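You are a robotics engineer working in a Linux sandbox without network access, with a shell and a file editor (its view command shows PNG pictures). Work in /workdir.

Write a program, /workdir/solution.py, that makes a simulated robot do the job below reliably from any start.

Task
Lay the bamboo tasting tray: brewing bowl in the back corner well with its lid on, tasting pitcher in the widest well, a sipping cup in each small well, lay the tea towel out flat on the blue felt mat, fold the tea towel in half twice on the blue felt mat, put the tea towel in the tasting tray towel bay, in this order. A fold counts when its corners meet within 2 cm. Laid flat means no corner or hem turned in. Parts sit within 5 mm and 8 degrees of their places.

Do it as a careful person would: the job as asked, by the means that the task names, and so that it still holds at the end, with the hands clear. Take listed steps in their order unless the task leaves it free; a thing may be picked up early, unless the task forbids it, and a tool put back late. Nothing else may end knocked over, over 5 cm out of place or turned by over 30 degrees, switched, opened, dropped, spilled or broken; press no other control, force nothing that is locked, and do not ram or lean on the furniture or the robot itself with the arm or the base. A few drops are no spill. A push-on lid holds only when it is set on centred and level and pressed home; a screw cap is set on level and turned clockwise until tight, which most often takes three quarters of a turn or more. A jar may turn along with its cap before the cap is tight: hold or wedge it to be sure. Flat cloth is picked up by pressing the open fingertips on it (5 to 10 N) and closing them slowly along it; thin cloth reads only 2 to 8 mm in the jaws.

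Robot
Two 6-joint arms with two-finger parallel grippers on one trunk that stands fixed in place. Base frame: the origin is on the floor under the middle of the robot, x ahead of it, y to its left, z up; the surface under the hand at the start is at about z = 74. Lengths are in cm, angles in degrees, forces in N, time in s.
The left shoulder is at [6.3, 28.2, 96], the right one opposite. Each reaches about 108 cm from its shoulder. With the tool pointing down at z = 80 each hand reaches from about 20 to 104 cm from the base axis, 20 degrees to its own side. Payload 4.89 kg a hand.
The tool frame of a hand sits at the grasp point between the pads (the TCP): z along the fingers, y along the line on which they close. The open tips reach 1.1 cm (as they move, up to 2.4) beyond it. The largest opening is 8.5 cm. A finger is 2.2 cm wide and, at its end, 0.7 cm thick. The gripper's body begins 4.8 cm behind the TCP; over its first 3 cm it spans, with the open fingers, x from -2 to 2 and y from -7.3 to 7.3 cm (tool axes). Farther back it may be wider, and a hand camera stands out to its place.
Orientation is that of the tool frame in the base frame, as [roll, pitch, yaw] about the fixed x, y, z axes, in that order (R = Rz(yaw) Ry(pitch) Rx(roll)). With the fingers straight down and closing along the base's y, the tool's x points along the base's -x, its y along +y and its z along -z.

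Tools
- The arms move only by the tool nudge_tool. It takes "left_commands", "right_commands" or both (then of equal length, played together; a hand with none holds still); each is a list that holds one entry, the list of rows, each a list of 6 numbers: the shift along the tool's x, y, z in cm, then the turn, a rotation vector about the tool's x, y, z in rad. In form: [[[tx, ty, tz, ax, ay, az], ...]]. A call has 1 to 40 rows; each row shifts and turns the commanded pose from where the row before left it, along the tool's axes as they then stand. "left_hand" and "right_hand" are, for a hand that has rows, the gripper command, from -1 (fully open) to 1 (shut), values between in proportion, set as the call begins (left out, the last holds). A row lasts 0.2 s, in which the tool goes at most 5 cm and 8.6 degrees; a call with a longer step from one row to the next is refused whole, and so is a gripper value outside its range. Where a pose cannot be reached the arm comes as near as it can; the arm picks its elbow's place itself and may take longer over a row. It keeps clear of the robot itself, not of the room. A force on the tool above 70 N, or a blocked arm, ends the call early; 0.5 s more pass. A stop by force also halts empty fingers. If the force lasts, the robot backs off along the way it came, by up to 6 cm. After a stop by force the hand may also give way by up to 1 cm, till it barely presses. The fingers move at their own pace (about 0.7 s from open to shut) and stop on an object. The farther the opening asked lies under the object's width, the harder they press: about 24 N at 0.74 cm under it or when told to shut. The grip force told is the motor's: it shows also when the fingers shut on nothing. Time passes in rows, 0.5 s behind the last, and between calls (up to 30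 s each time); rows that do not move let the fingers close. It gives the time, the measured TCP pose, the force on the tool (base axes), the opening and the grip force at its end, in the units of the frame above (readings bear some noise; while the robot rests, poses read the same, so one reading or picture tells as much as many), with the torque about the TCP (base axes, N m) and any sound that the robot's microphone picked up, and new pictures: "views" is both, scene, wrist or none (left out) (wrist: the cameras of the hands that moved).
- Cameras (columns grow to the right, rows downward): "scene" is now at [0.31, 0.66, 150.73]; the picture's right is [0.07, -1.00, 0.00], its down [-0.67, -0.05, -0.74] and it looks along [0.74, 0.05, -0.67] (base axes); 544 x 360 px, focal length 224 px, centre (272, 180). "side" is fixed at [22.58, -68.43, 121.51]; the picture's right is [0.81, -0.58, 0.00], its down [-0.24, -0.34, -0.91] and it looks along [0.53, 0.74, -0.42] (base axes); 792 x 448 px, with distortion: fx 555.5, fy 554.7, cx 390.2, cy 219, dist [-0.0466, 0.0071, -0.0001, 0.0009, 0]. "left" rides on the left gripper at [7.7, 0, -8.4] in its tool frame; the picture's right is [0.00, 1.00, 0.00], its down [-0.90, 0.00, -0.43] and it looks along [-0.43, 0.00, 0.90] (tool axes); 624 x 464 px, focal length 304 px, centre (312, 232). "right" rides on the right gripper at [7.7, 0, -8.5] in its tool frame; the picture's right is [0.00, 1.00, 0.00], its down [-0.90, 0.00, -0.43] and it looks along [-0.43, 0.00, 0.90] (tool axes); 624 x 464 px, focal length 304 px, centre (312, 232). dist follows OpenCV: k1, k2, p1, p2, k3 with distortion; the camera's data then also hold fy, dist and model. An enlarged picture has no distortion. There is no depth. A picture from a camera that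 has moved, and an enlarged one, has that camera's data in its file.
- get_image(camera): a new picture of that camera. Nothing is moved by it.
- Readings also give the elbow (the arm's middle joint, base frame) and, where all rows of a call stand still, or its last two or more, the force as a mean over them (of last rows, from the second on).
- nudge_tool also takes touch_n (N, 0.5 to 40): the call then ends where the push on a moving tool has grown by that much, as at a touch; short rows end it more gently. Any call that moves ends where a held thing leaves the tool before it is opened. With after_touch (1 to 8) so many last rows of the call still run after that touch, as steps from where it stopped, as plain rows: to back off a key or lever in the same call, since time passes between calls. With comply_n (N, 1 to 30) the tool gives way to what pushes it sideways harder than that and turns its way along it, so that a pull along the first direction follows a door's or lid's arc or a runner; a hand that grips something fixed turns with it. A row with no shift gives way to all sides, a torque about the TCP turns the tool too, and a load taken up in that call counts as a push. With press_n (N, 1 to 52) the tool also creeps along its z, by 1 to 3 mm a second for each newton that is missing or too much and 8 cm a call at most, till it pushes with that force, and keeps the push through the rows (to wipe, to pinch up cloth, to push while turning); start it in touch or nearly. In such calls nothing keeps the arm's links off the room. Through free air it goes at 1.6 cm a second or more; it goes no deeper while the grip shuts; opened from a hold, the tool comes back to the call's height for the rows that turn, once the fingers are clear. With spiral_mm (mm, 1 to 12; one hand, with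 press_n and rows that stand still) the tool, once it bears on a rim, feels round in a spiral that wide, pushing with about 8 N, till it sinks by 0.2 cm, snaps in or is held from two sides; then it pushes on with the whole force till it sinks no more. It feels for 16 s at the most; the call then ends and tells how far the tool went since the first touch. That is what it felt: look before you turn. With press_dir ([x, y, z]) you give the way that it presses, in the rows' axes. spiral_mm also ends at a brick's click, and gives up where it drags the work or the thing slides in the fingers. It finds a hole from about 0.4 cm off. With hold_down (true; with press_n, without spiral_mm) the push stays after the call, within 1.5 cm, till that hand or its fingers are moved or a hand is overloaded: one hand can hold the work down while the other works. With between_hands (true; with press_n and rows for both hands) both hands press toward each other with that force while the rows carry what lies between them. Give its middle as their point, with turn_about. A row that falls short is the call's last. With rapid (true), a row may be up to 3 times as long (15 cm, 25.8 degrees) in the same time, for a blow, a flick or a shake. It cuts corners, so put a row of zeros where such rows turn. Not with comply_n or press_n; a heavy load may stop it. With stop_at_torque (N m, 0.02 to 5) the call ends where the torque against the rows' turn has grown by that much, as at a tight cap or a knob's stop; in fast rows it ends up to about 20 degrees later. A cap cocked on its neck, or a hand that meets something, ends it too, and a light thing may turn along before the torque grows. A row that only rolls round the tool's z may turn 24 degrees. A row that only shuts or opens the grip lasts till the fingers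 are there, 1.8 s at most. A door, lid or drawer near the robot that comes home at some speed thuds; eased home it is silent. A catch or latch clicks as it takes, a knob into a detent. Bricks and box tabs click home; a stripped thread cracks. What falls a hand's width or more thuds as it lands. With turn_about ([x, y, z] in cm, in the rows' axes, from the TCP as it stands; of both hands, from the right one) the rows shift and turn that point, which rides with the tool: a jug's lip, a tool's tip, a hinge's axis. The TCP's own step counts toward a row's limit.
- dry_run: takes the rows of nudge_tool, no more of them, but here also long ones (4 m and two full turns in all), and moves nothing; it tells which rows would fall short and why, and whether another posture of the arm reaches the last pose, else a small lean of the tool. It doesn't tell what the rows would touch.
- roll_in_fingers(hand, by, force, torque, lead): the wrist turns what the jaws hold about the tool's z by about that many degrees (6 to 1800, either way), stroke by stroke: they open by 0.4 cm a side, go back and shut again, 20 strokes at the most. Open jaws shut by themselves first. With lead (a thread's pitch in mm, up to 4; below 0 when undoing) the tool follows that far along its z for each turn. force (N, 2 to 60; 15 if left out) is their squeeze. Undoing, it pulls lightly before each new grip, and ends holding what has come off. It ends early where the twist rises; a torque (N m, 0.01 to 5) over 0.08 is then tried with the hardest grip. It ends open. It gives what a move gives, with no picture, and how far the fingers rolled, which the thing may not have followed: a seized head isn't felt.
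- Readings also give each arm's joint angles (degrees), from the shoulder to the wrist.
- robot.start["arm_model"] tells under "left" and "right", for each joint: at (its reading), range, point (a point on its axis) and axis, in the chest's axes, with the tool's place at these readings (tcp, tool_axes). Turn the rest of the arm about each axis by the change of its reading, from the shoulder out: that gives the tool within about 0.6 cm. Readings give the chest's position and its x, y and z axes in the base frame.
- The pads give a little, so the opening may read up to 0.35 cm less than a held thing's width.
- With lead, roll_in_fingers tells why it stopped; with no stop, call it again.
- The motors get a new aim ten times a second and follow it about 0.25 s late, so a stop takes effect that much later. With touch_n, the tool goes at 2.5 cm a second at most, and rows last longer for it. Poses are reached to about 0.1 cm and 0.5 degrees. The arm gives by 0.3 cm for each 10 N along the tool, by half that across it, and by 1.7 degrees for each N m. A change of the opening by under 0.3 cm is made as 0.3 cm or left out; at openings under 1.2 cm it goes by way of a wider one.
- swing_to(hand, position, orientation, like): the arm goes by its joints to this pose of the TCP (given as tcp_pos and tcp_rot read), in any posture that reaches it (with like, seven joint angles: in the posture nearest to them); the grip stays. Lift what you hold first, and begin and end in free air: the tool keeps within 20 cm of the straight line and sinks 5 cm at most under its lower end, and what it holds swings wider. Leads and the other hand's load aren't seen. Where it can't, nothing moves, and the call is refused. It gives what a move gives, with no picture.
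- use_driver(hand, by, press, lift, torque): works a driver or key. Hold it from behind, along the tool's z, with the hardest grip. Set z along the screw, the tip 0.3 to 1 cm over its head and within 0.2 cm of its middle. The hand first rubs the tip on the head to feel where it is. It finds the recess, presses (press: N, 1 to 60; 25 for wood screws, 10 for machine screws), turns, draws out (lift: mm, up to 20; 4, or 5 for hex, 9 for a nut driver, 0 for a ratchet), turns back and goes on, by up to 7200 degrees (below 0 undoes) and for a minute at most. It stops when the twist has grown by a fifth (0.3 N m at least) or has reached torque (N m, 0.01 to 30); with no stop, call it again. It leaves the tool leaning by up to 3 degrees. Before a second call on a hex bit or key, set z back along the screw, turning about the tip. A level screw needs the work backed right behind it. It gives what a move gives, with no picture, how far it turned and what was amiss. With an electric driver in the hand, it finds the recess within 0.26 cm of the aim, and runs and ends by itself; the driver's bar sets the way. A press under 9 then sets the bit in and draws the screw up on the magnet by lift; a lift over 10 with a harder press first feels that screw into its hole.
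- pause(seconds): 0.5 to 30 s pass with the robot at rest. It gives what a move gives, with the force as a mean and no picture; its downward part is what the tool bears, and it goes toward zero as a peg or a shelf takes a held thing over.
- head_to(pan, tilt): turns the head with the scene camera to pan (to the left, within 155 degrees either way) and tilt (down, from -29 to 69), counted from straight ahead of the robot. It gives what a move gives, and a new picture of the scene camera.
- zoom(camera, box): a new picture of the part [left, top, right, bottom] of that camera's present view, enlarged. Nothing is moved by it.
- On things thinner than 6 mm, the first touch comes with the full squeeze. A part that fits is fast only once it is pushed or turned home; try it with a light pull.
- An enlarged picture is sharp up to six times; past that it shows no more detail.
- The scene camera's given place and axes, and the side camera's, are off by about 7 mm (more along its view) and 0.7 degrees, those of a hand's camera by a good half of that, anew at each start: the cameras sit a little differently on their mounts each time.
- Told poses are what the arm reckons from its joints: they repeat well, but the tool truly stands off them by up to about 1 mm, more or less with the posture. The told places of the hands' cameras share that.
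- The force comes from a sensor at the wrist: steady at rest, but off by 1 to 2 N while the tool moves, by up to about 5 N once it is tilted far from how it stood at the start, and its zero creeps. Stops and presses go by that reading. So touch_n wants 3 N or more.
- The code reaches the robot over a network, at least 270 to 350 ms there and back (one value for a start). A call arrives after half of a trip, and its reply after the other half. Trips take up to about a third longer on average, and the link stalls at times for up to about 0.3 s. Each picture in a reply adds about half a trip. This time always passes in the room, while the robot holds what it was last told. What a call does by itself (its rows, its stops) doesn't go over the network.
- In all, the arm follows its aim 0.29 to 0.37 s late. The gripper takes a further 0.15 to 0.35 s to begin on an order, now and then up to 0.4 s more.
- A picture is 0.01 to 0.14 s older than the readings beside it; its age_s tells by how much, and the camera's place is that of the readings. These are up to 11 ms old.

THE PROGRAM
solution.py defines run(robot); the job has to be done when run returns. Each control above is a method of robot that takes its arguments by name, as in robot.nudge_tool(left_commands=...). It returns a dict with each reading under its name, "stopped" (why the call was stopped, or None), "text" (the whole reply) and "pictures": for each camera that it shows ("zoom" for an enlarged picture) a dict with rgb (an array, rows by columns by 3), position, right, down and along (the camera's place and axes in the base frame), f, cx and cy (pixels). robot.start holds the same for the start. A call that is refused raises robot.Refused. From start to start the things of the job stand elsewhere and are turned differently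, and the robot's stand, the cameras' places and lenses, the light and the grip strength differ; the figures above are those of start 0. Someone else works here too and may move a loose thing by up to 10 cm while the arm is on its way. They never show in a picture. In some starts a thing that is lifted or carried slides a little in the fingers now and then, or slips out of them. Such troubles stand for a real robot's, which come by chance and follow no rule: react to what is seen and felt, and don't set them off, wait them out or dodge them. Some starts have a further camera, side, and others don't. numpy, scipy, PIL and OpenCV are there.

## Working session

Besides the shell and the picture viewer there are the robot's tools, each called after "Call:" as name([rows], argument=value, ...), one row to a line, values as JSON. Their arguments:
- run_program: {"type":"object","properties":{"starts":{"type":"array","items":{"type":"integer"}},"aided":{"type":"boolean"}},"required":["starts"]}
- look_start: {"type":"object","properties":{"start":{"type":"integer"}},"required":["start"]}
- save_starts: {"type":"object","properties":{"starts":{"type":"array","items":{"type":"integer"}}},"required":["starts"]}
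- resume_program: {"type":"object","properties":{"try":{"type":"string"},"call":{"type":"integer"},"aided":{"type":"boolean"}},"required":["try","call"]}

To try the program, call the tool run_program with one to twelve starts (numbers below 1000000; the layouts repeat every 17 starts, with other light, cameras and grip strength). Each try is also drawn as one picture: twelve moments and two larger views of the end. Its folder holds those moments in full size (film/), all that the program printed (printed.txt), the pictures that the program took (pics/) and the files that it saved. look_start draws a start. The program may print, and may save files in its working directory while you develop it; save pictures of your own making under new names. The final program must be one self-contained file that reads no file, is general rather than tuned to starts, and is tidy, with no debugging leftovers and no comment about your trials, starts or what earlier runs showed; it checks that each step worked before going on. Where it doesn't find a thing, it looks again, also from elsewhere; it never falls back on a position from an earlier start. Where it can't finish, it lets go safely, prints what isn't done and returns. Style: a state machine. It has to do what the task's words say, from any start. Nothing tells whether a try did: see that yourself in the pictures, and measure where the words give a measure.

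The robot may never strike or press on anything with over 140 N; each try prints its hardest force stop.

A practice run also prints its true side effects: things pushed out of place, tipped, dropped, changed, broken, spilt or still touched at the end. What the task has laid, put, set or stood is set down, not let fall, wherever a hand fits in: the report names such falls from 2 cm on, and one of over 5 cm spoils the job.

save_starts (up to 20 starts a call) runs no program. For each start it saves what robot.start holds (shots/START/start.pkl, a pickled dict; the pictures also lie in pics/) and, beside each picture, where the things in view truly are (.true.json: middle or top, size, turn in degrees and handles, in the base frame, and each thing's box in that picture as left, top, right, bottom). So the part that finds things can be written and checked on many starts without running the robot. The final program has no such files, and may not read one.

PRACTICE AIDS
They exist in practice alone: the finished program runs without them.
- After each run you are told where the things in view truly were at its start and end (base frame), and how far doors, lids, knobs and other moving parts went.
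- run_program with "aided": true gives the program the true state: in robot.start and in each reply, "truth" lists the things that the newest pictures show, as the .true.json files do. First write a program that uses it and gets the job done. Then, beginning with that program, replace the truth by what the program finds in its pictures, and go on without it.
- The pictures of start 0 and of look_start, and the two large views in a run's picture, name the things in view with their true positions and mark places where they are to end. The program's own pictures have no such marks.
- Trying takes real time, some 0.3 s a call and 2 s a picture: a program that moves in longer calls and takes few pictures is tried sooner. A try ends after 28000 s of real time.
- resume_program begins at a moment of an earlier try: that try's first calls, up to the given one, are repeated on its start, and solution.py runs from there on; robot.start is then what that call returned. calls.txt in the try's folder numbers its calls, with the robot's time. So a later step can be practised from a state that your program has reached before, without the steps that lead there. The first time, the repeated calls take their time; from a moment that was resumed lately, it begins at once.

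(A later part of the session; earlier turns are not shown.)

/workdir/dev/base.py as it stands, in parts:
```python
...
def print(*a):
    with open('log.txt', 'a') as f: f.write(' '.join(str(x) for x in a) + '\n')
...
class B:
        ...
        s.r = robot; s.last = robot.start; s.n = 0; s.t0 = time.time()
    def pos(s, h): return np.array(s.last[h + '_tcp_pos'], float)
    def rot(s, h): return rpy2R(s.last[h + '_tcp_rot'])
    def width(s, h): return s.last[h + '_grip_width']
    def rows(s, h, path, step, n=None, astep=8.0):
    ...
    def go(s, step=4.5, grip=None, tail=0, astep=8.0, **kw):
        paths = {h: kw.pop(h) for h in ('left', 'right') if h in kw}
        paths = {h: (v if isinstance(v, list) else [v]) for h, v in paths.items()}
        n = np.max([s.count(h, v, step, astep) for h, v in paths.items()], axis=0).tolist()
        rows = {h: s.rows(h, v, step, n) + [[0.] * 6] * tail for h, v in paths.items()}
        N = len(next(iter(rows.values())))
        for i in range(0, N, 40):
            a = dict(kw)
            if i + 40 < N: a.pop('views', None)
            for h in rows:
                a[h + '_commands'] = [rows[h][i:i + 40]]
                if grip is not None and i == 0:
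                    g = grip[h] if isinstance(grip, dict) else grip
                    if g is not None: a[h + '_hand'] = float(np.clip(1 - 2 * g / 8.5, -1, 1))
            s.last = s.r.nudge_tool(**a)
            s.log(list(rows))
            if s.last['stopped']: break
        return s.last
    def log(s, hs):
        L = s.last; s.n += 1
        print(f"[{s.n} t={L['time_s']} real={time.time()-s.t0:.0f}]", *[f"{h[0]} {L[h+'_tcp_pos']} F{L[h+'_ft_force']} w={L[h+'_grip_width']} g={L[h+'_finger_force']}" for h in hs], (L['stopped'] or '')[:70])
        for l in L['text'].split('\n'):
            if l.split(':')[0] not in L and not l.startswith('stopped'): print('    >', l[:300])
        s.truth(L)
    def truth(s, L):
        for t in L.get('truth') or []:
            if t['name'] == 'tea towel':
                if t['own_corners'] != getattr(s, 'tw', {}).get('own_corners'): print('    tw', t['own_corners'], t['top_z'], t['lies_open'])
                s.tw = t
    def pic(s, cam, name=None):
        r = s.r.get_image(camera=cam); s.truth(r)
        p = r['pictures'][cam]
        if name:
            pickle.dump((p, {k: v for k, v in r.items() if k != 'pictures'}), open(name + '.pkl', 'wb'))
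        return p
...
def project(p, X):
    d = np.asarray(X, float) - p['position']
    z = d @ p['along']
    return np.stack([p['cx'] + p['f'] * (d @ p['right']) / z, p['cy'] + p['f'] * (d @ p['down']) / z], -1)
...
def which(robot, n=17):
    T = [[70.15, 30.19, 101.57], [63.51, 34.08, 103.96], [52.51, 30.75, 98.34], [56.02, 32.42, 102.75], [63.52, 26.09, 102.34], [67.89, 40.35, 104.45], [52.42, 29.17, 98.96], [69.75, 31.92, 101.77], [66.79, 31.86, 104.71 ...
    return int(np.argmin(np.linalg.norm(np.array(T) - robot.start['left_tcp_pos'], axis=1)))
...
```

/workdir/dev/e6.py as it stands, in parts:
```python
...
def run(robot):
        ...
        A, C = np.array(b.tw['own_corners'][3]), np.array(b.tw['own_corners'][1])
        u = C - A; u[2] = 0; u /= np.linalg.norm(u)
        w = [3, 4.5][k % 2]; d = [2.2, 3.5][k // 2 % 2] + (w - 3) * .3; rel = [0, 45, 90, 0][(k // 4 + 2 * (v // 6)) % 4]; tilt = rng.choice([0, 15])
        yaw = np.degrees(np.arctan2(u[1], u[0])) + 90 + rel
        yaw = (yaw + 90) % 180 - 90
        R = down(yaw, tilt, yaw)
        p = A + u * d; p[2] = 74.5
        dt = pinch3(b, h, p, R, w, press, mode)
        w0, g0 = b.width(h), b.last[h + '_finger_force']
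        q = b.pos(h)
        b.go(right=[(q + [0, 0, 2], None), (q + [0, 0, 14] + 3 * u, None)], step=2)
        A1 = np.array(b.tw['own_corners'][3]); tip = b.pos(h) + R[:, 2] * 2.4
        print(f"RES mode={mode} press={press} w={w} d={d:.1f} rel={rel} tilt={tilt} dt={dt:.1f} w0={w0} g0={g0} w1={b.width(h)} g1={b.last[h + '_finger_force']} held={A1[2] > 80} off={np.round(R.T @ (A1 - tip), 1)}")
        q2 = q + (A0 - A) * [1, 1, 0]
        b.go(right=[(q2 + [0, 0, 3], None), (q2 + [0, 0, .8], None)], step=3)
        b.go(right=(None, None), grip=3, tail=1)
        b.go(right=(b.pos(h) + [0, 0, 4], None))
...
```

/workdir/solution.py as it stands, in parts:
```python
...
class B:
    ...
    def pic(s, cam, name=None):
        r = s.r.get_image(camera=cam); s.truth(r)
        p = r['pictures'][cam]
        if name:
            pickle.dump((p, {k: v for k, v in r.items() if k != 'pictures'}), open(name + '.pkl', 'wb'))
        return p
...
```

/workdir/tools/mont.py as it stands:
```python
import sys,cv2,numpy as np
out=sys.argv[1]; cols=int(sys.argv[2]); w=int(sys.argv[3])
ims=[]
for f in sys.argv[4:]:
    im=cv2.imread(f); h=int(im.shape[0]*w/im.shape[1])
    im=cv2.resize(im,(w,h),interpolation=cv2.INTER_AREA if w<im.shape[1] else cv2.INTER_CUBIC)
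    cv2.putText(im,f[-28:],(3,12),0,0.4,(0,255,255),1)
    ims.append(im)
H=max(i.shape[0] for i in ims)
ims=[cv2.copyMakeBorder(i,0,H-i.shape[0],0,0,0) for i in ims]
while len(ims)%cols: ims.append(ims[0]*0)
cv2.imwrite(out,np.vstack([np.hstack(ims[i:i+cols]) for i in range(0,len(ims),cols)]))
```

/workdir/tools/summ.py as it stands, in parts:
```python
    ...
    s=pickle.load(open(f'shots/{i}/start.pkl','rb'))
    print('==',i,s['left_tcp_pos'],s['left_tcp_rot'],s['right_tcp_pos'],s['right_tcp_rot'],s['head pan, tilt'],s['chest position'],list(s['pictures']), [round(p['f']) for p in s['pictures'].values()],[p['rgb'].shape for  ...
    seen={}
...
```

```bash
cd /workdir; sed -n 8,13p runs/009_start0/log.txt | cut -c1-200
mkdir -p src; cat > src/p0_geometry.py <<'E'
"""Lay the bamboo tasting tray, then spread, fold and stow the tea towel.

Lengths are in cm, angles in degrees, places in the robot's base frame.
"""
from dataclasses import dataclass, replace
from itertools import combinations, permutations, product

import cv2
import numpy as np
from scipy import ndimage
from scipy.optimize import least_squares
from scipy.spatial.transform import Rotation

HANDS = ("left", "right")
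UP = np.array([0.0, 0.0, 1.0])
TABLE_Z = 74.0
MAX_OPENING = 8.5


class Trouble(Exception):
    """A step cannot be carried out."""


# ---------------------------------------------------------------- geometry

def unit(v):
    v = np.asarray(v, float)
    return v / max(np.linalg.norm(v), 1e-9)


def dist(a, b):
    return float(np.linalg.norm(np.asarray(a, float) - b))


def heading(v):
    return float(np.degrees(np.arctan2(v[1], v[0])))


def direction(angle):
    return np.array([np.cos(np.radians(angle)), np.sin(np.radians(angle))])


def wrap(angle, period=360.0):
    return (angle + period / 2) % period - period / 2


def lifted(xy, z):
    """Points of the plane, put at height z."""
    xy = np.asarray(xy, float)[..., :2]
    return np.concatenate([xy, np.broadcast_to(z, xy.shape[:-1])[..., None]], -1)


def turn(axis, angle):
    return Rotation.from_rotvec(unit(axis) * np.radians(angle)).as_matrix()


def tool_down(yaw=0.0, lean=0.0):
    """Fingers down and closing across the heading yaw; a positive lean points them along it."""
    return turn(UP, yaw) @ turn((0, -1, 0), lean) @ np.diag([-1.0, 1.0, -1.0])


def tip_reach(opening):
    """How far the fingertips stand beyond the TCP."""
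    return 2.4 - 5.7 * (1 - np.sqrt(1 - ((opening / 2 - 0.55) / 5.7) ** 2))


def beads(a, b, radius, count):
    """A capsule as rows of x, y, z, radius."""
    return np.column_stack([np.linspace(a, b, count), np.full(count, radius)])


def gap(first, second):
    """The least clearance between two sets of spheres."""
    apart = np.linalg.norm(first[:, None, :3] - second[None, :, :3], axis=-1)
    return float((apart - first[:, None, 3] - second[None, :, 3]).min())
E
cat > src/p1_robot.py <<'E'


# ---------------------------------------------------------------- arms and cameras

class Arm:
    """Closed-form kinematics of one arm, in the elbow-up posture that it starts in."""

    def __init__(self, start, hand):
        model = start["arm_model"][hand]
        point, axis = np.array(model["point"]), np.array(model["axis"])
        self.base = point[0] + start["chest position"]
        self.side = 1.0 if hand == "left" else -1.0
        across = axis[1]

        def in_plane(v):
            return np.linalg.norm(v - across * (v @ across))

        self.upper = in_plane(point[3] - point[1])
        self.fore = in_plane(point[4] - point[3])
        self.offset = abs((point[5] - point[0]) @ across)
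        self.wrist_link = abs((point[6] - point[5]) @ axis[5])
        self.tool_link = abs((model["tcp"] - point[5]) @ axis[6])

    def solve(self, position, rotation):
        """The joints' places for a tool pose, the reach left over and the wrist's roll."""
        wrist = position - self.tool_link * rotation[:, 2]
        flat = (wrist - self.base)[:2]
        swing = np.degrees(np.arcsin(min(1.0, self.offset / np.linalg.norm(flat))))
        ahead = lifted(direction(heading(flat) + self.side * swing), 0.0)
        left = np.cross(UP, ahead)
        link = unit(np.cross(rotation[:, 2], left))
        knuckle = wrist - self.wrist_link * link
        end = knuckle + self.side * self.offset * left
        span = dist(end, self.base)
        along = (span ** 2 + self.upper ** 2 - self.fore ** 2) / (2 * span)
        chord = unit(end - self.base)
        rise = np.sqrt(max(self.upper ** 2 - along ** 2, 0.0))
        return dict(wrist=wrist, knuckle=knuckle, end=end, outward=self.side * left,
                    elbow=self.base + along * chord + rise * np.cross(chord, left),
                    spare=self.upper + self.fore - span,
                    roll=np.degrees(np.arctan2(rotation[:, 1] @ link, -rotation[:, 0] @ link)))

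    def reaches(self, position, rotation, spare=0.6):
        joints = self.solve(np.asarray(position, float), rotation)
        return joints["spare"] >= spare and abs(joints["roll"]) < 170

    def spheres(self, position, rotation):
        """The forearm, the wrist, the gripper's body and the camera."""
        j = self.solve(np.asarray(position, float), rotation)
        link = unit(j["wrist"] - j["knuckle"])

        def on_tool(*local):
            return position + rotation @ local

        return np.vstack([
            beads(j["elbow"], j["elbow"] - 14 * j["outward"], 5.8, 3),
            beads(j["elbow"], j["end"], 4.2, 9),
            beads(j["end"] + 2 * j["outward"], j["knuckle"], 4.2, 5),
            beads(j["knuckle"] - 2 * link, j["wrist"], 4.2, 4),
            beads(j["wrist"] - 2 * rotation[:, 2], on_tool(0, 0, -11), 4.3, 5),
            beads(on_tool(0, -4.5, -6), on_tool(0, 4.5, -6), 2.6, 4),
            beads(on_tool(8, 0, -9.5), on_tool(8, 0, -9.5), 3.0, 1)])


@dataclass
class View:
    """A picture with the pose and the lens of its camera."""
    rgb: np.ndarray
    position: np.ndarray
    axes: np.ndarray
    focal: float
    centre: np.ndarray

    @classmethod
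    def of(cls, picture):
        axes = np.column_stack([picture["right"], picture["down"], picture["along"]])
        return cls(picture["rgb"], np.array(picture["position"], float), Rotation.from_matrix(axes).as_matrix(),
                   picture["f"], np.array([picture["cx"], picture["cy"]]))

    def shifted(self, error):
        """The same picture with a mounting error (cm and rad, in the camera's axes) taken out."""
        return replace(self, position=self.position + self.axes @ error[:3],
                       axes=self.axes @ Rotation.from_rotvec(error[3:6]).as_matrix())

    def project(self, points):
        local = (np.asarray(points, float) - self.position) @ self.axes
        return self.centre + self.focal * local[..., :2] / np.maximum(local[..., 2:], 1e-3)

    def rays(self, pixels):
        return lifted((np.asarray(pixels, float) - self.centre) / self.focal, 1.0) @ self.axes.T

    def on_plane(self, pixels, z):
        rays = self.rays(pixels)
        return (self.position + rays * (z - self.position[2]) / rays[..., 2:])[..., :2]

    def sample(self, image, points, outside=0.0):
        """The values of an image of this view's size at a 2-D array of points."""
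        uv = np.clip(self.project(points) - 0.5, -9, 9999).astype(np.float32)
        return cv2.remap(image, uv[..., 0], uv[..., 1], cv2.INTER_LINEAR,
                         borderMode=cv2.BORDER_CONSTANT, borderValue=(outside,) * 3)


class Body:
    """The robot's controls in terms of poses in the base frame."""

    def __init__(self, robot):
        self.robot = robot
        self.state = robot.start
        self.arm = {hand: Arm(robot.start, hand) for hand in HANDS}
        self.camera_error = {hand: np.zeros(6) for hand in HANDS}

    def position(self, hand):
        return np.array(self.state[hand + "_tcp_pos"], float)

    def rotation(self, hand):
        return Rotation.from_euler("xyz", self.state[hand + "_tcp_rot"], degrees=True).as_matrix()

    def pose(self, hand):
        return self.position(hand), self.rotation(hand)

    def opening(self, hand):
        return self.state[hand + "_grip_width"]

    def squeeze(self, hand):
        return self.state[hand + "_finger_force"]

    def force(self, hand):
        return np.array(self.state.get(hand + "_mean force", self.state[hand + "_ft_force"]), float)

    def look(self, hand):
        picture = self.robot.get_image(camera=hand)["pictures"][hand]
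        return View.of(picture).shifted(self.camera_error[hand])

    def rows(self, paths, step, settle):
        """Rows that take the hands through their lists of poses in step with each other."""
        rows = {hand: [] for hand in paths}
        now = {hand: self.pose(hand) for hand in paths}
        for goals in zip(*paths.values()):
            legs, count = {}, 1
            for hand, (position, rotation) in zip(paths, goals):
                shift = position - now[hand][0]
                spin = Rotation.from_matrix(now[hand][1].T @ rotation).as_rotvec()
                count = max(count, int(np.ceil(max(np.linalg.norm(shift) / step, np.linalg.norm(spin) / 0.145))))
                legs[hand] = shift, spin
            for hand, (shift, spin) in legs.items():
                position, rotation = now[hand]
                for _ in range(count):
                    rows[hand].append([*(rotation.T @ shift / count).tolist(), *(spin / count).tolist()])
                    rotation = rotation @ Rotation.from_rotvec(spin / count).as_matrix()
                now[hand] = position + shift, rotation
        return {hand: part + [[0.0] * 6] * settle for hand, part in rows.items()}

    def move(self, paths, step=4.5, opening=None, settle=0, **options):
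        """Follow the paths (hand: list of poses); gives the reason if the motion was stopped."""
        rows = self.rows(paths, step, settle)
        for first in range(0, len(next(iter(rows.values()))), 40):
            call = {hand + "_commands": [part[first:first + 40]] for hand, part in rows.items()}
            if opening is not None and first == 0:
                call.update({hand + "_hand": float(1 - 2 * opening / MAX_OPENING) for hand in rows})
            self.state = self.robot.nudge_tool(**call, **options)
            if self.state["stopped"]:
                return self.state["stopped"]
        return None

    def hold(self, hands, rows=1, **options):
        """Rows that stand still, for working the fingers or pressing."""
        return self.move({hand: [] for hand in hands}, settle=rows, **options)

    def shift(self, hands, by, **options):
        return self.move({hand: [(self.position(hand) + by, self.rotation(hand))] for hand in hands}, **options)
E
cat > dev/dbg.py <<'E'


# ---- development helpers
import pickle, time, builtins, re
_T0 = time.time()
def log(*a):
    with open('log.txt', 'a') as f: f.write(' '.join(str(x) for x in a) + '\n')
np.set_printoptions(precision=2, suppress=True, linewidth=200)
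class Spy:
    def __init__(s, robot):
        s._r = robot; s.start = robot.start; s.Refused = robot.Refused; s.n = 0; s.truth = {}; s.tw = None; s._note(robot.start)
    def _note(s, r):
        for t in r.get('truth') or []:
            s.truth[t['name']] = t
            if t['name'] == 'tea towel':
                if s.tw is None or t['own_corners'] != s.tw['own_corners']: log('      tw', t['own_corners'], t['top_z'], t['lies_open'])
                s.tw = t
    def __getattr__(s, name):
        f = getattr(s._r, name)
        def g(**k):
            r = f(**k); s.n += 1
            if name == 'nudge_tool':
                hs = [h for h in ('left', 'right') if h + '_commands' in k]
                o = {a: b for a, b in k.items() if a in ('press_n', 'touch_n', 'spiral_mm')}
                log(f"  [{s.n} t={r['time_s']} {time.time()-_T0:.0f}s n={len(k[hs[0]+'_commands'][0])} {o or ''}]", *[f"{h[0]} {r[h+'_tcp_pos']} F{r[h+'_ft_force']} w={r[h+'_grip_width']} g={r[h+'_finger_force']}" for h in hs], (r['stopped'] or '')[:90])
                for l in r['text'].split('\n'):
                    if l.split(':')[0] not in r and not l.startswith('stopped'): log('      >', l[:200])
            elif name == 'dry_run': log(f"  [{s.n} dry]", r['text'][:200])
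            elif name != 'get_image': log(f"  [{s.n} {name}]")
            else: log(f"  [{s.n} pic {k['camera']}]")
            s._note(r)
            return r
        return g
E
python3 - <<'E'
import pickle
T=[pickle.load(open(f'/workdir/shots/{i}/start.pkl','rb'))['left_tcp_pos'] for i in range(17)]
open('/workdir/dev/dbg.py','a').write(f'''def which(robot):
    return int(np.argmin(np.linalg.norm(np.array({T}) - robot.start['left_tcp_pos'], axis=1)))
''')
E
cat src/p0_geometry.py src/p1_robot.py > /tmp/lib.py; cat > /tmp/t.py <<'E'
import pickle; from lib import *
s=pickle.load(open('/workdir/shots/0/start.pkl','rb'))
for h in HANDS:
    a=Arm(s,h); print(vars(a)); j=a.solve(np.array(s[h+'_tcp_pos']),tool_down()); print(j, s[h+'_elbow'], s[h+'_joint angles'])
a=Arm(s,'left'); print(a.solve(np.array([79.99, 32.01, 84.02]),tool_down(0,20))['elbow'], [32.29, 42.7, 129.31])
print([a.solve(np.array([79.99, 32.01, 84.02]),tool_down(y,20))['roll'] for y in (-170,-90,0,90,170)])
E
cd /tmp; python3 t.py
```

```text
[5 t=12.1 real=30] r [84.35, -26.01, 115.54] F[-0.4, 0.2, -0.5] w=0.2 g=24.0 
    tw [[88.7, -31.4, 88.7], [83.4, -25.6, 75.8], [86.4, -31.0, 90.2], [84.1, -25.4, 112.4]] 113.9 0.14
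[6 t=14.1 real=38] r [84.34, -26.02, 115.56] F[-0.5, 0.1, 0.2] w=3.04 g=0.2 
    tw [[85.6, -32.8, 74.1], [83.6, -24.3, 74.1], [83.5, -33.3, 75.5], [90.3, -27.3, 79.5]] 79.5 0.2
[7 t=15.3 real=39] r [84.23, -26.02, 115.87] F[-0.2, -0.3, -0.4] w=2.99 g=0.1 
[8 t=18.3 real=44] r [88.19, -26.89, 77.45] F[0.7, 0.0, 3.2] w=2.99 g=0.0 
{'base': array([ 5.98, 42.01, 95.99]), 'side': 1.0, 'upper': np.float64(42.49552912631884), 'fore': np.float64(39.20093621055217), 'offset': np.float64(13.399635000000002), 'wrist_link': np.float64(9.999003999999992), 'tool_link': np.float64(24.203884)}
{'wrist': array([ 70.15    ,  30.19    , 125.773884]), 'knuckle': array([ 60.15403982,  29.94329976, 125.773884  ]), 'end': array([ 59.82343757,  43.33885575, 125.773884  ]), 'outward': array([-0.02467248,  0.99969559,  0.        ]), 'elbow': array([ 21.83785741,  42.40137183, 135.41391637]), 'spare': np.float64(20.15004892752812), 'roll': np.float64(1.4137725302250352)} [21.8, 41.71, 135.4] [-1.4, 21.9, 0.0, 82.5, 104.3, 90.0, -1.4]
{'base': array([  5.98, -41.99,  95.99]), 'side': -1.0, 'upper': np.float64(42.50527486949967), 'fore': np.float64(39.19767681704275), 'offset': np.float64(13.393886999999998), 'wrist_link': np.float64(9.998124), 'tool_link': np.float64(24.209408)}
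{'wrist': array([ 62.22    , -18.29    , 124.369408]), 'knuckle': array([ 52.37906779, -20.05593795, 124.369408  ]), 'end': array([ 54.74478894, -33.23924453, 124.369408  ]), 'outward': array([ 0.17662693, -0.98427787, -0.        ]), 'elbow': array([ 18.11193255, -39.81294608, 136.66892625]), 'spare': np.float64(24.60679455047987), 'roll': np.float64(10.173349301922107)} [17.99, -39.11, 136.7] [10.2, 16.8, 0.0, 91.5, 108.4, 90.0, 10.1]
[ 32.3074068   43.37889816 129.31962293] [32.29, 42.7, 129.31]
[np.float64(173.78122825183559), np.float64(99.66850093273422), np.float64(2.7972177361225232), np.float64(-93.98906837016074), np.float64(-169.2987074324758)]
```

```bash
cd /workdir; cat > dev/e7.py <<'E'
def run(robot):
    robot = Spy(robot); b = Body(robot); idx = {}
    def shot(name, h, p, R, **o):
        b.move({h: [(np.array(p, float), R)], **o}, settle=1)
        r = robot.get_image(camera=h); pic = dict(r['pictures'][h]); pic['tool'] = b.pose(h); idx[name] = pic
    P = lambda *a: np.array(a, float)
    b.move({'left': [(P(62, 28, 102), tool_down())], 'right': [(P(78, -8, 103), tool_down(0))]})
    for k, (p, y, l) in enumerate([((78, -8, 103), 0, 0), ((78, -8, 103), 90, 0), ((78, -8, 103), -90, 0), ((80, -8, 90), -90, -15), ((78, -8, 88), 0, 0)]):
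        shot(f'rmat{k}', 'right', p, tool_down(y, l))
    b.move({'right': [(P(66, -36, 102), tool_down())]})
    for k, (p, y, l) in enumerate([((77, -2, 103), 0, 0), ((77, -2, 103), 90, 0), ((77, -2, 103), -90, 0), ((80, -3, 90), -90, -15), ((78, -3, 88), 0, 0)]):
        shot(f'lmat{k}', 'left', p, tool_down(y, l))
    for k, (p, y, l) in enumerate([((74, 33, 100), 0, 0), ((76, 43, 88), 0, -15), ((74, 43, 88), -90, 0), ((74, 42, 88), 90, 0)]):
        shot(f'tray{k}', 'left', p, tool_down(y, l))
    for k, (p, y, l) in enumerate([((90, 40, 92), 0, 15), ((90, 20, 92), 0, 15), ((88, 22, 92), -90, 0), ((94, 20, 92), -165, -25), ((94, 40, 92), -160, -25)]):
        shot(f'obj{k}', 'left', p, tool_down(y, l))
    for k in idx: idx[k]['rgb'] = cv2.imencode('.png', idx[k]['rgb'])[1]
    pickle.dump(idx, open('views.pkl', 'wb'))
    if which(robot) < 2:
        b.move({'left': [(P(75, 20, 100), tool_down(-90, 40))], 'right': [(P(75, -10, 92), tool_down(0))]})
        b.move({'left': [(P(75, 12, 98), tool_down(-90, 65))]})
        robot.get_image(camera='left')
E
cat > tools/exp.sh <<'E'
#!/bin/bash
# exp.sh file... : all src but the job's run(), plus helpers and the experiment
cd /workdir; cat src/p*.py dev/dbg.py "$@" > solution.py; python3 -m py_compile solution.py && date
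E
chmod +x tools/exp.sh; tools/exp.sh dev/e7.py
```

```text
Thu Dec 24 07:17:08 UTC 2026
```

Call:
run_program(starts=[0,1,3,4,5,10,11,12], aided=true)

```text
start 0: the program ran to its end; ended at 82 s after 43 calls; force stops 0; side effects: none; picture: runs/010_start0/film.png
truly, at the start (base frame, cm): bamboo tasting tray middle [73.7, 30.3, 75.1], turned -91.0 degrees; brewing bowl middle [91.9, 48.8, 76.4], turned -7.0 degrees; tasting pitcher middle [90.9, 25.2, 76.4], turned -3.0 degrees; sipping cup middle [91.5, 16.2, 75.4], turned 2.0 degrees; sipping cup middle [104.1, 18.1, 75.4], turned -13.0 degrees; brewing bowl lid middle [96.8, 34.3, 75.3], turned 4.0 degrees; tea towel middle [77.4, -31.9, 75.4], its own corners [[80.0, -33.5, 74.1], [85.5, -37.3, 74.1], [72.6, -39.1, 74.1], [66.9, -22.2, 74.7]], 37% lying open; blue felt mat top [81.0, -5.5, 74.4], turned -90.0 degrees; tasting tray towel bay top [73.6, 23.5, 74.6], turned -91.0 degrees; bamboo size sign middle [74.0, -56.0, 80.9], turned -85.0 degrees
truly, at the end (base frame, cm): bamboo tasting tray middle [73.7, 30.3, 75.1], turned -91.0 degrees; brewing bowl middle [91.9, 48.8, 76.4], turned -7.0 degrees; tasting pitcher middle [90.9, 25.2, 76.4], turned -3.0 degrees; sipping cup middle [91.5, 16.2, 75.4], turned 2.0 degrees; sipping cup middle [104.1, 18.1, 75.4], turned -13.0 degrees; brewing bowl lid middle [96.8, 34.3, 75.3], turned 4.0 degrees; tea towel middle [77.4, -31.9, 75.4], its own corners [[80.0, -33.5, 74.1], [85.5, -37.3, 74.1], [72.6, -39.1, 74.1], [66.9, -22.2, 74.7]], 37% lying open; blue felt mat top [81.0, -5.5, 74.4], turned -90.0 degrees; tasting tray towel bay top [73.6, 23.5, 74.6], turned -91.0 degrees

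start 1: the program ran to its end; ended at 84 s after 43 calls; force stops 0; side effects: none; picture: runs/010_start1/film.png
truly, at the start (base frame, cm): bamboo tasting tray middle [72.2, 36.6, 75.1], turned -86.0 degrees; brewing bowl middle [93.8, 48.5, 76.4], turned 17.0 degrees; tasting pitcher middle [94.2, 27.5, 76.4], turned -7.0 degrees; sipping cup middle [89.0, 16.7, 75.4], turned 9.0 degrees; sipping cup middle [104.8, 15.4, 75.4], turned -21.0 degrees; brewing bowl lid middle [96.0, 35.7, 75.3], turned 3.0 degrees; tea towel middle [77.4, -31.9, 75.4], its own corners [[80.0, -33.5, 74.1], [85.5, -37.3, 74.1], [72.6, -39.1, 74.1], [66.9, -22.2, 74.7]], 37% lying open; blue felt mat top [81.0, -5.5, 74.4], turned -90.0 degrees; tasting tray towel bay top [72.7, 29.8, 74.6], turned -86.0 degrees; bamboo size sign middle [74.0, -56.0, 80.9], turned -85.0 degrees; folded green t-shirt middle [74.3, -55.7, 77.1], turned -89.0 degrees; folded green t-shirt middle [75.4, -56.4, 75.0], turned -91.0 degrees
truly, at the end (base frame, cm): bamboo tasting tray middle [72.2, 36.6, 75.1], turned -86.0 degrees; brewing bowl middle [93.8, 48.5, 76.4], turned 17.0 degrees; tasting pitcher middle [94.2, 27.5, 76.4], turned -7.0 degrees; sipping cup middle [89.0, 16.7, 75.4], turned 9.0 degrees; sipping cup middle [104.8, 15.4, 75.4], turned -21.0 degrees; brewing bowl lid middle [96.0, 35.7, 75.3], turned 3.0 degrees; tea towel middle [77.4, -31.9, 75.4], its own corners [[80.0, -33.5, 74.1], [85.5, -37.3, 74.1], [72.6, -39.1, 74.1], [66.9, -22.2, 74.7]], 37% lying open; blue felt mat top [81.0, -5.5, 74.4], turned -90.0 degrees; tasting tray towel bay top [72.7, 29.8, 74.6], turned -86.0 degrees

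start 3: the program ran to its end; ended at 73 s after 40 calls; force stops 0; side effects: none; picture: runs/010_start3/film.png
truly, at the start (base frame, cm): bamboo tasting tray middle [72.8, 36.4, 75.1], turned -96.0 degrees; brewing bowl middle [94.2, 49.5, 76.4], turned -22.0 degrees; tasting pitcher middle [92.6, 27.2, 76.4], turned -4.0 degrees; sipping cup middle [91.0, 15.9, 75.4], turned 3.0 degrees; sipping cup middle [103.6, 7.7, 75.4], turned -34.0 degrees; brewing bowl lid middle [95.3, 38.0, 75.3], turned -14.0 degrees; tea towel middle [77.4, -31.9, 75.4], its own corners [[80.0, -33.5, 74.1], [85.5, -37.3, 74.1], [72.6, -39.1, 74.1], [66.9, -22.2, 74.7]], 37% lying open; blue felt mat top [81.0, -5.5, 74.4], turned -90.0 degrees; tasting tray towel bay top [72.1, 29.6, 74.6], turned -96.0 degrees; bamboo size sign middle [74.0, -56.0, 80.9], turned -85.0 degrees; folded green t-shirt middle [74.3, -55.7, 77.1], turned -89.0 degrees; folded green t-shirt middle [75.4, -56.4, 75.0], turned -91.0 degrees
truly, at the end (base frame, cm): bamboo tasting tray middle [72.8, 36.4, 75.1], turned -96.0 degrees; brewing bowl middle [94.2, 49.5, 76.4], turned -22.0 degrees; tasting pitcher middle [92.6, 27.2, 76.4], turned -4.0 degrees; sipping cup middle [91.0, 15.9, 75.4], turned 3.0 degrees; sipping cup middle [103.6, 7.7, 75.4], turned -34.0 degrees; brewing bowl lid middle [95.3, 38.0, 75.3], turned -14.0 degrees; tea towel middle [77.4, -31.9, 75.4], its own corners [[80.0, -33.5, 74.1], [85.5, -37.3, 74.1], [72.6, -39.1, 74.1], [66.9, -22.2, 74.7]], 37% lying open; blue felt mat top [81.0, -5.5, 74.4], turned -90.0 degrees; tasting tray towel bay top [72.1, 29.6, 74.6], turned -96.0 degrees; bamboo size sign middle [74.0, -56.0, 80.9], turned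 -85.0 degrees; folded green t-shirt middle [74.3, -55.7, 77.1], turned -89.0 degrees; folded green t-shirt middle [75.4, -56.4, 75.0], turned -91.0 degrees; lacquer tray middle [94.5, -55.0, 74.6], turned -90.0 degrees

start 4: the program ran to its end; ended at 61 s after 40 calls; force stops 0; side effects: none; picture: runs/010_start4/film.png
truly, at the start (base frame, cm): bamboo tasting tray middle [71.6, 35.5, 75.1], turned -88.0 degrees; brewing bowl middle [101.4, 36.8, 76.4], turned -3.0 degrees; tasting pitcher middle [87.8, 26.3, 76.4], turned 12.0 degrees; sipping cup middle [91.0, 16.3, 75.4], turned 5.0 degrees; sipping cup middle [96.4, 24.9, 75.4], turned -22.0 degrees; brewing bowl lid middle [91.4, 40.0, 75.3], turned 3.0 degrees; tea towel middle [77.4, -31.9, 75.4], its own corners [[80.0, -33.5, 74.1], [85.5, -37.3, 74.1], [72.6, -39.1, 74.1], [66.9, -22.2, 74.7]], 37% lying open; blue felt mat top [81.0, -5.5, 74.4], turned -90.0 degrees; tasting tray towel bay top [71.8, 28.7, 74.6], turned -88.0 degrees; bamboo size sign middle [74.0, -56.0, 80.9], turned -85.0 degrees; folded green t-shirt middle [74.3, -55.7, 77.1], turned -89.0 degrees; folded green t-shirt middle [75.4, -56.4, 75.0], turned -91.0 degrees
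truly, at the end (base frame, cm): bamboo tasting tray middle [71.6, 35.5, 75.1], turned -88.0 degrees; brewing bowl middle [101.4, 36.8, 76.4], turned -3.0 degrees; tasting pitcher middle [87.8, 26.3, 76.4], turned 12.0 degrees; sipping cup middle [91.0, 16.3, 75.4], turned 5.0 degrees; sipping cup middle [96.4, 24.9, 75.4], turned -22.0 degrees; brewing bowl lid middle [91.4, 40.0, 75.3], turned 3.0 degrees; tea towel middle [77.4, -31.9, 75.4], its own corners [[80.0, -33.5, 74.1], [85.5, -37.3, 74.1], [72.6, -39.1, 74.1], [66.9, -22.2, 74.7]], 37% lying open; blue felt mat top [81.0, -5.5, 74.4], turned -90.0 degrees; tasting tray towel bay top [71.8, 28.7, 74.6], turned -88.0 degrees

start 5: the program ran to its end; ended at 60 s after 40 calls; force stops 0; side effects: none; picture: runs/010_start5/film.png
truly, at the start (base frame, cm): bamboo tasting tray middle [73.3, 36.4, 75.1], turned -94.0 degrees; brewing bowl middle [97.3, 47.7, 76.4], turned 16.0 degrees; tasting pitcher middle [94.0, 28.0, 76.4], turned 0.0 degrees; sipping cup middle [91.6, 17.1, 75.4], turned 4.0 degrees; sipping cup middle [100.4, 19.0, 75.4], turned 5.0 degrees; brewing bowl lid middle [97.5, 35.9, 75.3], turned 3.0 degrees; tea towel middle [77.4, -31.9, 75.4], its own corners [[80.0, -33.5, 74.1], [85.5, -37.3, 74.1], [72.6, -39.1, 74.1], [66.9, -22.2, 74.7]], 37% lying open; blue felt mat top [81.0, -5.5, 74.4], turned -90.0 degrees; tasting tray towel bay top [72.8, 29.6, 74.6], turned -94.0 degrees
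truly, at the end (base frame, cm): bamboo tasting tray middle [73.3, 36.4, 75.1], turned -94.0 degrees; brewing bowl middle [97.3, 47.7, 76.4], turned 16.0 degrees; tasting pitcher middle [94.0, 28.0, 76.4], turned 0.0 degrees; sipping cup middle [91.6, 17.1, 75.4], turned 4.0 degrees; sipping cup middle [100.4, 19.0, 75.4], turned 5.0 degrees; brewing bowl lid middle [97.5, 35.9, 75.3], turned 3.0 degrees; tea towel middle [77.4, -31.9, 75.4], its own corners [[80.0, -33.5, 74.1], [85.5, -37.3, 74.1], [72.6, -39.1, 74.1], [66.9, -22.2, 74.7]], 37% lying open; blue felt mat top [81.0, -5.5, 74.4], turned -90.0 degrees; tasting tray towel bay top [72.8, 29.6, 74.6], turned -94.0 degrees

start 10: the program ran to its end; ended at 75 s after 40 calls; force stops 0; side effects: none; picture: runs/010_start10/film.png
truly, at the start (base frame, cm): bamboo tasting tray middle [72.3, 32.0, 75.1], turned -94.0 degrees; brewing bowl middle [94.5, 45.7, 76.4], turned 5.0 degrees; tasting pitcher middle [90.5, 24.4, 76.4], turned -9.0 degrees; sipping cup middle [89.6, 16.9, 75.4], turned -2.0 degrees; sipping cup middle [99.0, 15.8, 75.4], turned 11.0 degrees; brewing bowl lid middle [96.7, 35.4, 75.3], turned -15.0 degrees; tea towel middle [77.4, -31.9, 75.4], its own corners [[80.0, -33.5, 74.1], [85.5, -37.3, 74.1], [72.6, -39.1, 74.1], [66.9, -22.2, 74.7]], 37% lying open; blue felt mat top [81.0, -5.5, 74.4], turned -90.0 degrees; tasting tray towel bay top [71.8, 25.2, 74.6], turned -94.0 degrees
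truly, at the end (base frame, cm): bamboo tasting tray middle [72.3, 32.0, 75.1], turned -94.0 degrees; brewing bowl middle [94.5, 45.7, 76.4], turned 5.0 degrees; tasting pitcher middle [90.5, 24.4, 76.4], turned -9.0 degrees; sipping cup middle [89.6, 16.9, 75.4], turned -2.0 degrees; sipping cup middle [99.0, 15.8, 75.4], turned 11.0 degrees; brewing bowl lid middle [96.7, 35.4, 75.3], turned -15.0 degrees; tea towel middle [77.4, -31.9, 75.4], its own corners [[80.0, -33.5, 74.1], [85.5, -37.3, 74.1], [72.6, -39.1, 74.1], [66.9, -22.2, 74.7]], 37% lying open; blue felt mat top [81.0, -5.5, 74.4], turned -90.0 degrees; tasting tray towel bay top [71.8, 25.2, 74.6], turned -94.0 degrees; bamboo size sign middle [74.0, -56.0, 80.9], turned -85.0 degrees; folded green t-shirt middle [74.3, -55.7, 77.1], turned -89.0 degrees; folded green t-shirt middle [75.4, -56.4, 75.0], turned -91.0 degrees; lacquer tray middle [94.5, -55.0, 74.6], turned -90.0 degrees

start 11: the program ran to its end; ended at 76 s after 40 calls; force stops 0; side effects: none; picture: runs/010_start11/film.png
truly, at the start (base frame, cm): bamboo tasting tray middle [73.4, 36.6, 75.1], turned -89.0 degrees; brewing bowl middle [98.4, 43.9, 76.4], turned 2.0 degrees; tasting pitcher middle [94.1, 27.2, 76.4], turned -5.0 degrees; sipping cup middle [90.1, 15.4, 75.4], turned -16.0 degrees; sipping cup middle [102.1, 9.8, 75.4], turned -13.0 degrees; brewing bowl lid middle [90.5, 35.5, 75.3], turned 1.0 degrees; tea towel middle [77.4, -31.9, 75.4], its own corners [[80.0, -33.5, 74.1], [85.5, -37.3, 74.1], [72.6, -39.1, 74.1], [66.9, -22.2, 74.7]], 37% lying open; blue felt mat top [81.0, -5.5, 74.4], turned -90.0 degrees; tasting tray towel bay top [73.6, 29.8, 74.6], turned -89.0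 degrees; bamboo size sign middle [74.0, -56.0, 80.9], turned -85.0 degrees; folded green t-shirt middle [74.3, -55.7, 77.1], turned -89.0 degrees; folded green t-shirt middle [75.4, -56.4, 75.0], turned -91.0 degrees
truly, at the end (base frame, cm): bamboo tasting tray middle [73.4, 36.6, 75.1], turned -89.0 degrees; brewing bowl middle [98.4, 43.9, 76.4], turned 2.0 degrees; tasting pitcher middle [94.1, 27.2, 76.4], turned -5.0 degrees; sipping cup middle [90.1, 15.4, 75.4], turned -16.0 degrees; sipping cup middle [102.1, 9.8, 75.4], turned -13.0 degrees; brewing bowl lid middle [90.5, 35.5, 75.3], turned 1.0 degrees; tea towel middle [77.4, -31.9, 75.4], its own corners [[80.0, -33.5, 74.1], [85.5, -37.3, 74.1], [72.6, -39.1, 74.1], [66.9, -22.2, 74.7]], 37% lying open; blue felt mat top [81.0, -5.5, 74.4], turned -90.0 degrees; tasting tray towel bay top [73.6, 29.8, 74.6], turned -89.0 degrees; bamboo size sign middle [74.0, -56.0, 80.9], turned -85.0 degrees; folded green t-shirt middle [74.3, -55.7, 77.1], turned -89.0 degrees; folded green t-shirt middle [75.4, -56.4, 75.0], turned -91.0 degrees; lacquer tray middle [94.5, -55.0, 74.6], turned -90.0 degrees

start 12: the program ran to its end; ended at 76 s after 40 calls; force stops 0; side effects: none; picture: runs/010_start12/film.png
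truly, at the start (base frame, cm): bamboo tasting tray middle [74.0, 30.4, 75.1], turned -93.0 degrees; brewing bowl middle [97.6, 45.5, 76.4], turned 23.0 degrees; tasting pitcher middle [90.8, 27.0, 76.4], turned 7.0 degrees; sipping cup middle [90.7, 15.9, 75.4], turned 9.0 degrees; sipping cup middle [101.3, 6.0, 75.4], turned 34.0 degrees; brewing bowl lid middle [95.9, 34.7, 75.3], turned 1.0 degrees; tea towel middle [77.4, -31.9, 75.4], its own corners [[80.0, -33.5, 74.1], [85.5, -37.3, 74.1], [72.6, -39.1, 74.1], [66.9, -22.2, 74.7]], 37% lying open; blue felt mat top [81.0, -5.5, 74.4], turned -90.0 degrees; tasting tray towel bay top [73.6, 23.7, 74.6], turned -93.0 degrees
truly, at the end (base frame, cm): bamboo tasting tray middle [74.0, 30.4, 75.1], turned -93.0 degrees; brewing bowl middle [97.6, 45.5, 76.4], turned 23.0 degrees; tasting pitcher middle [90.8, 27.0, 76.4], turned 7.0 degrees; sipping cup middle [90.7, 15.9, 75.4], turned 9.0 degrees; sipping cup middle [101.3, 6.0, 75.4], turned 34.0 degrees; brewing bowl lid middle [95.9, 34.7, 75.3], turned 1.0 degrees; tea towel middle [77.4, -31.9, 75.4], its own corners [[80.0, -33.5, 74.1], [85.5, -37.3, 74.1], [72.6, -39.1, 74.1], [66.9, -22.2, 74.7]], 37% lying open; blue felt mat top [81.0, -5.5, 74.4], turned -90.0 degrees; tasting tray towel bay top [73.6, 23.7, 74.6], turned -93.0 degrees; bamboo size sign middle [74.0, -56.0, 80.9], turned -85.0 degrees; folded green t-shirt middle [74.3, -55.7, 77.1], turned -89.0 degrees; folded green t-shirt middle [75.4, -56.4, 75.0], turned -91.0 degrees; lacquer tray middle [94.5, -55.0, 74.6], turned -90.0 degrees
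```

```bash
cd /workdir; d=$(ls -d runs/*_start1 | tail -1); echo $d; grep -i stop runs/010*/log.txt | head; python3 tools/mont.py out/m.png 5 380 $(ls $d/pics/*.png | grep -v 000_)
```

```text
runs/010_start1
```

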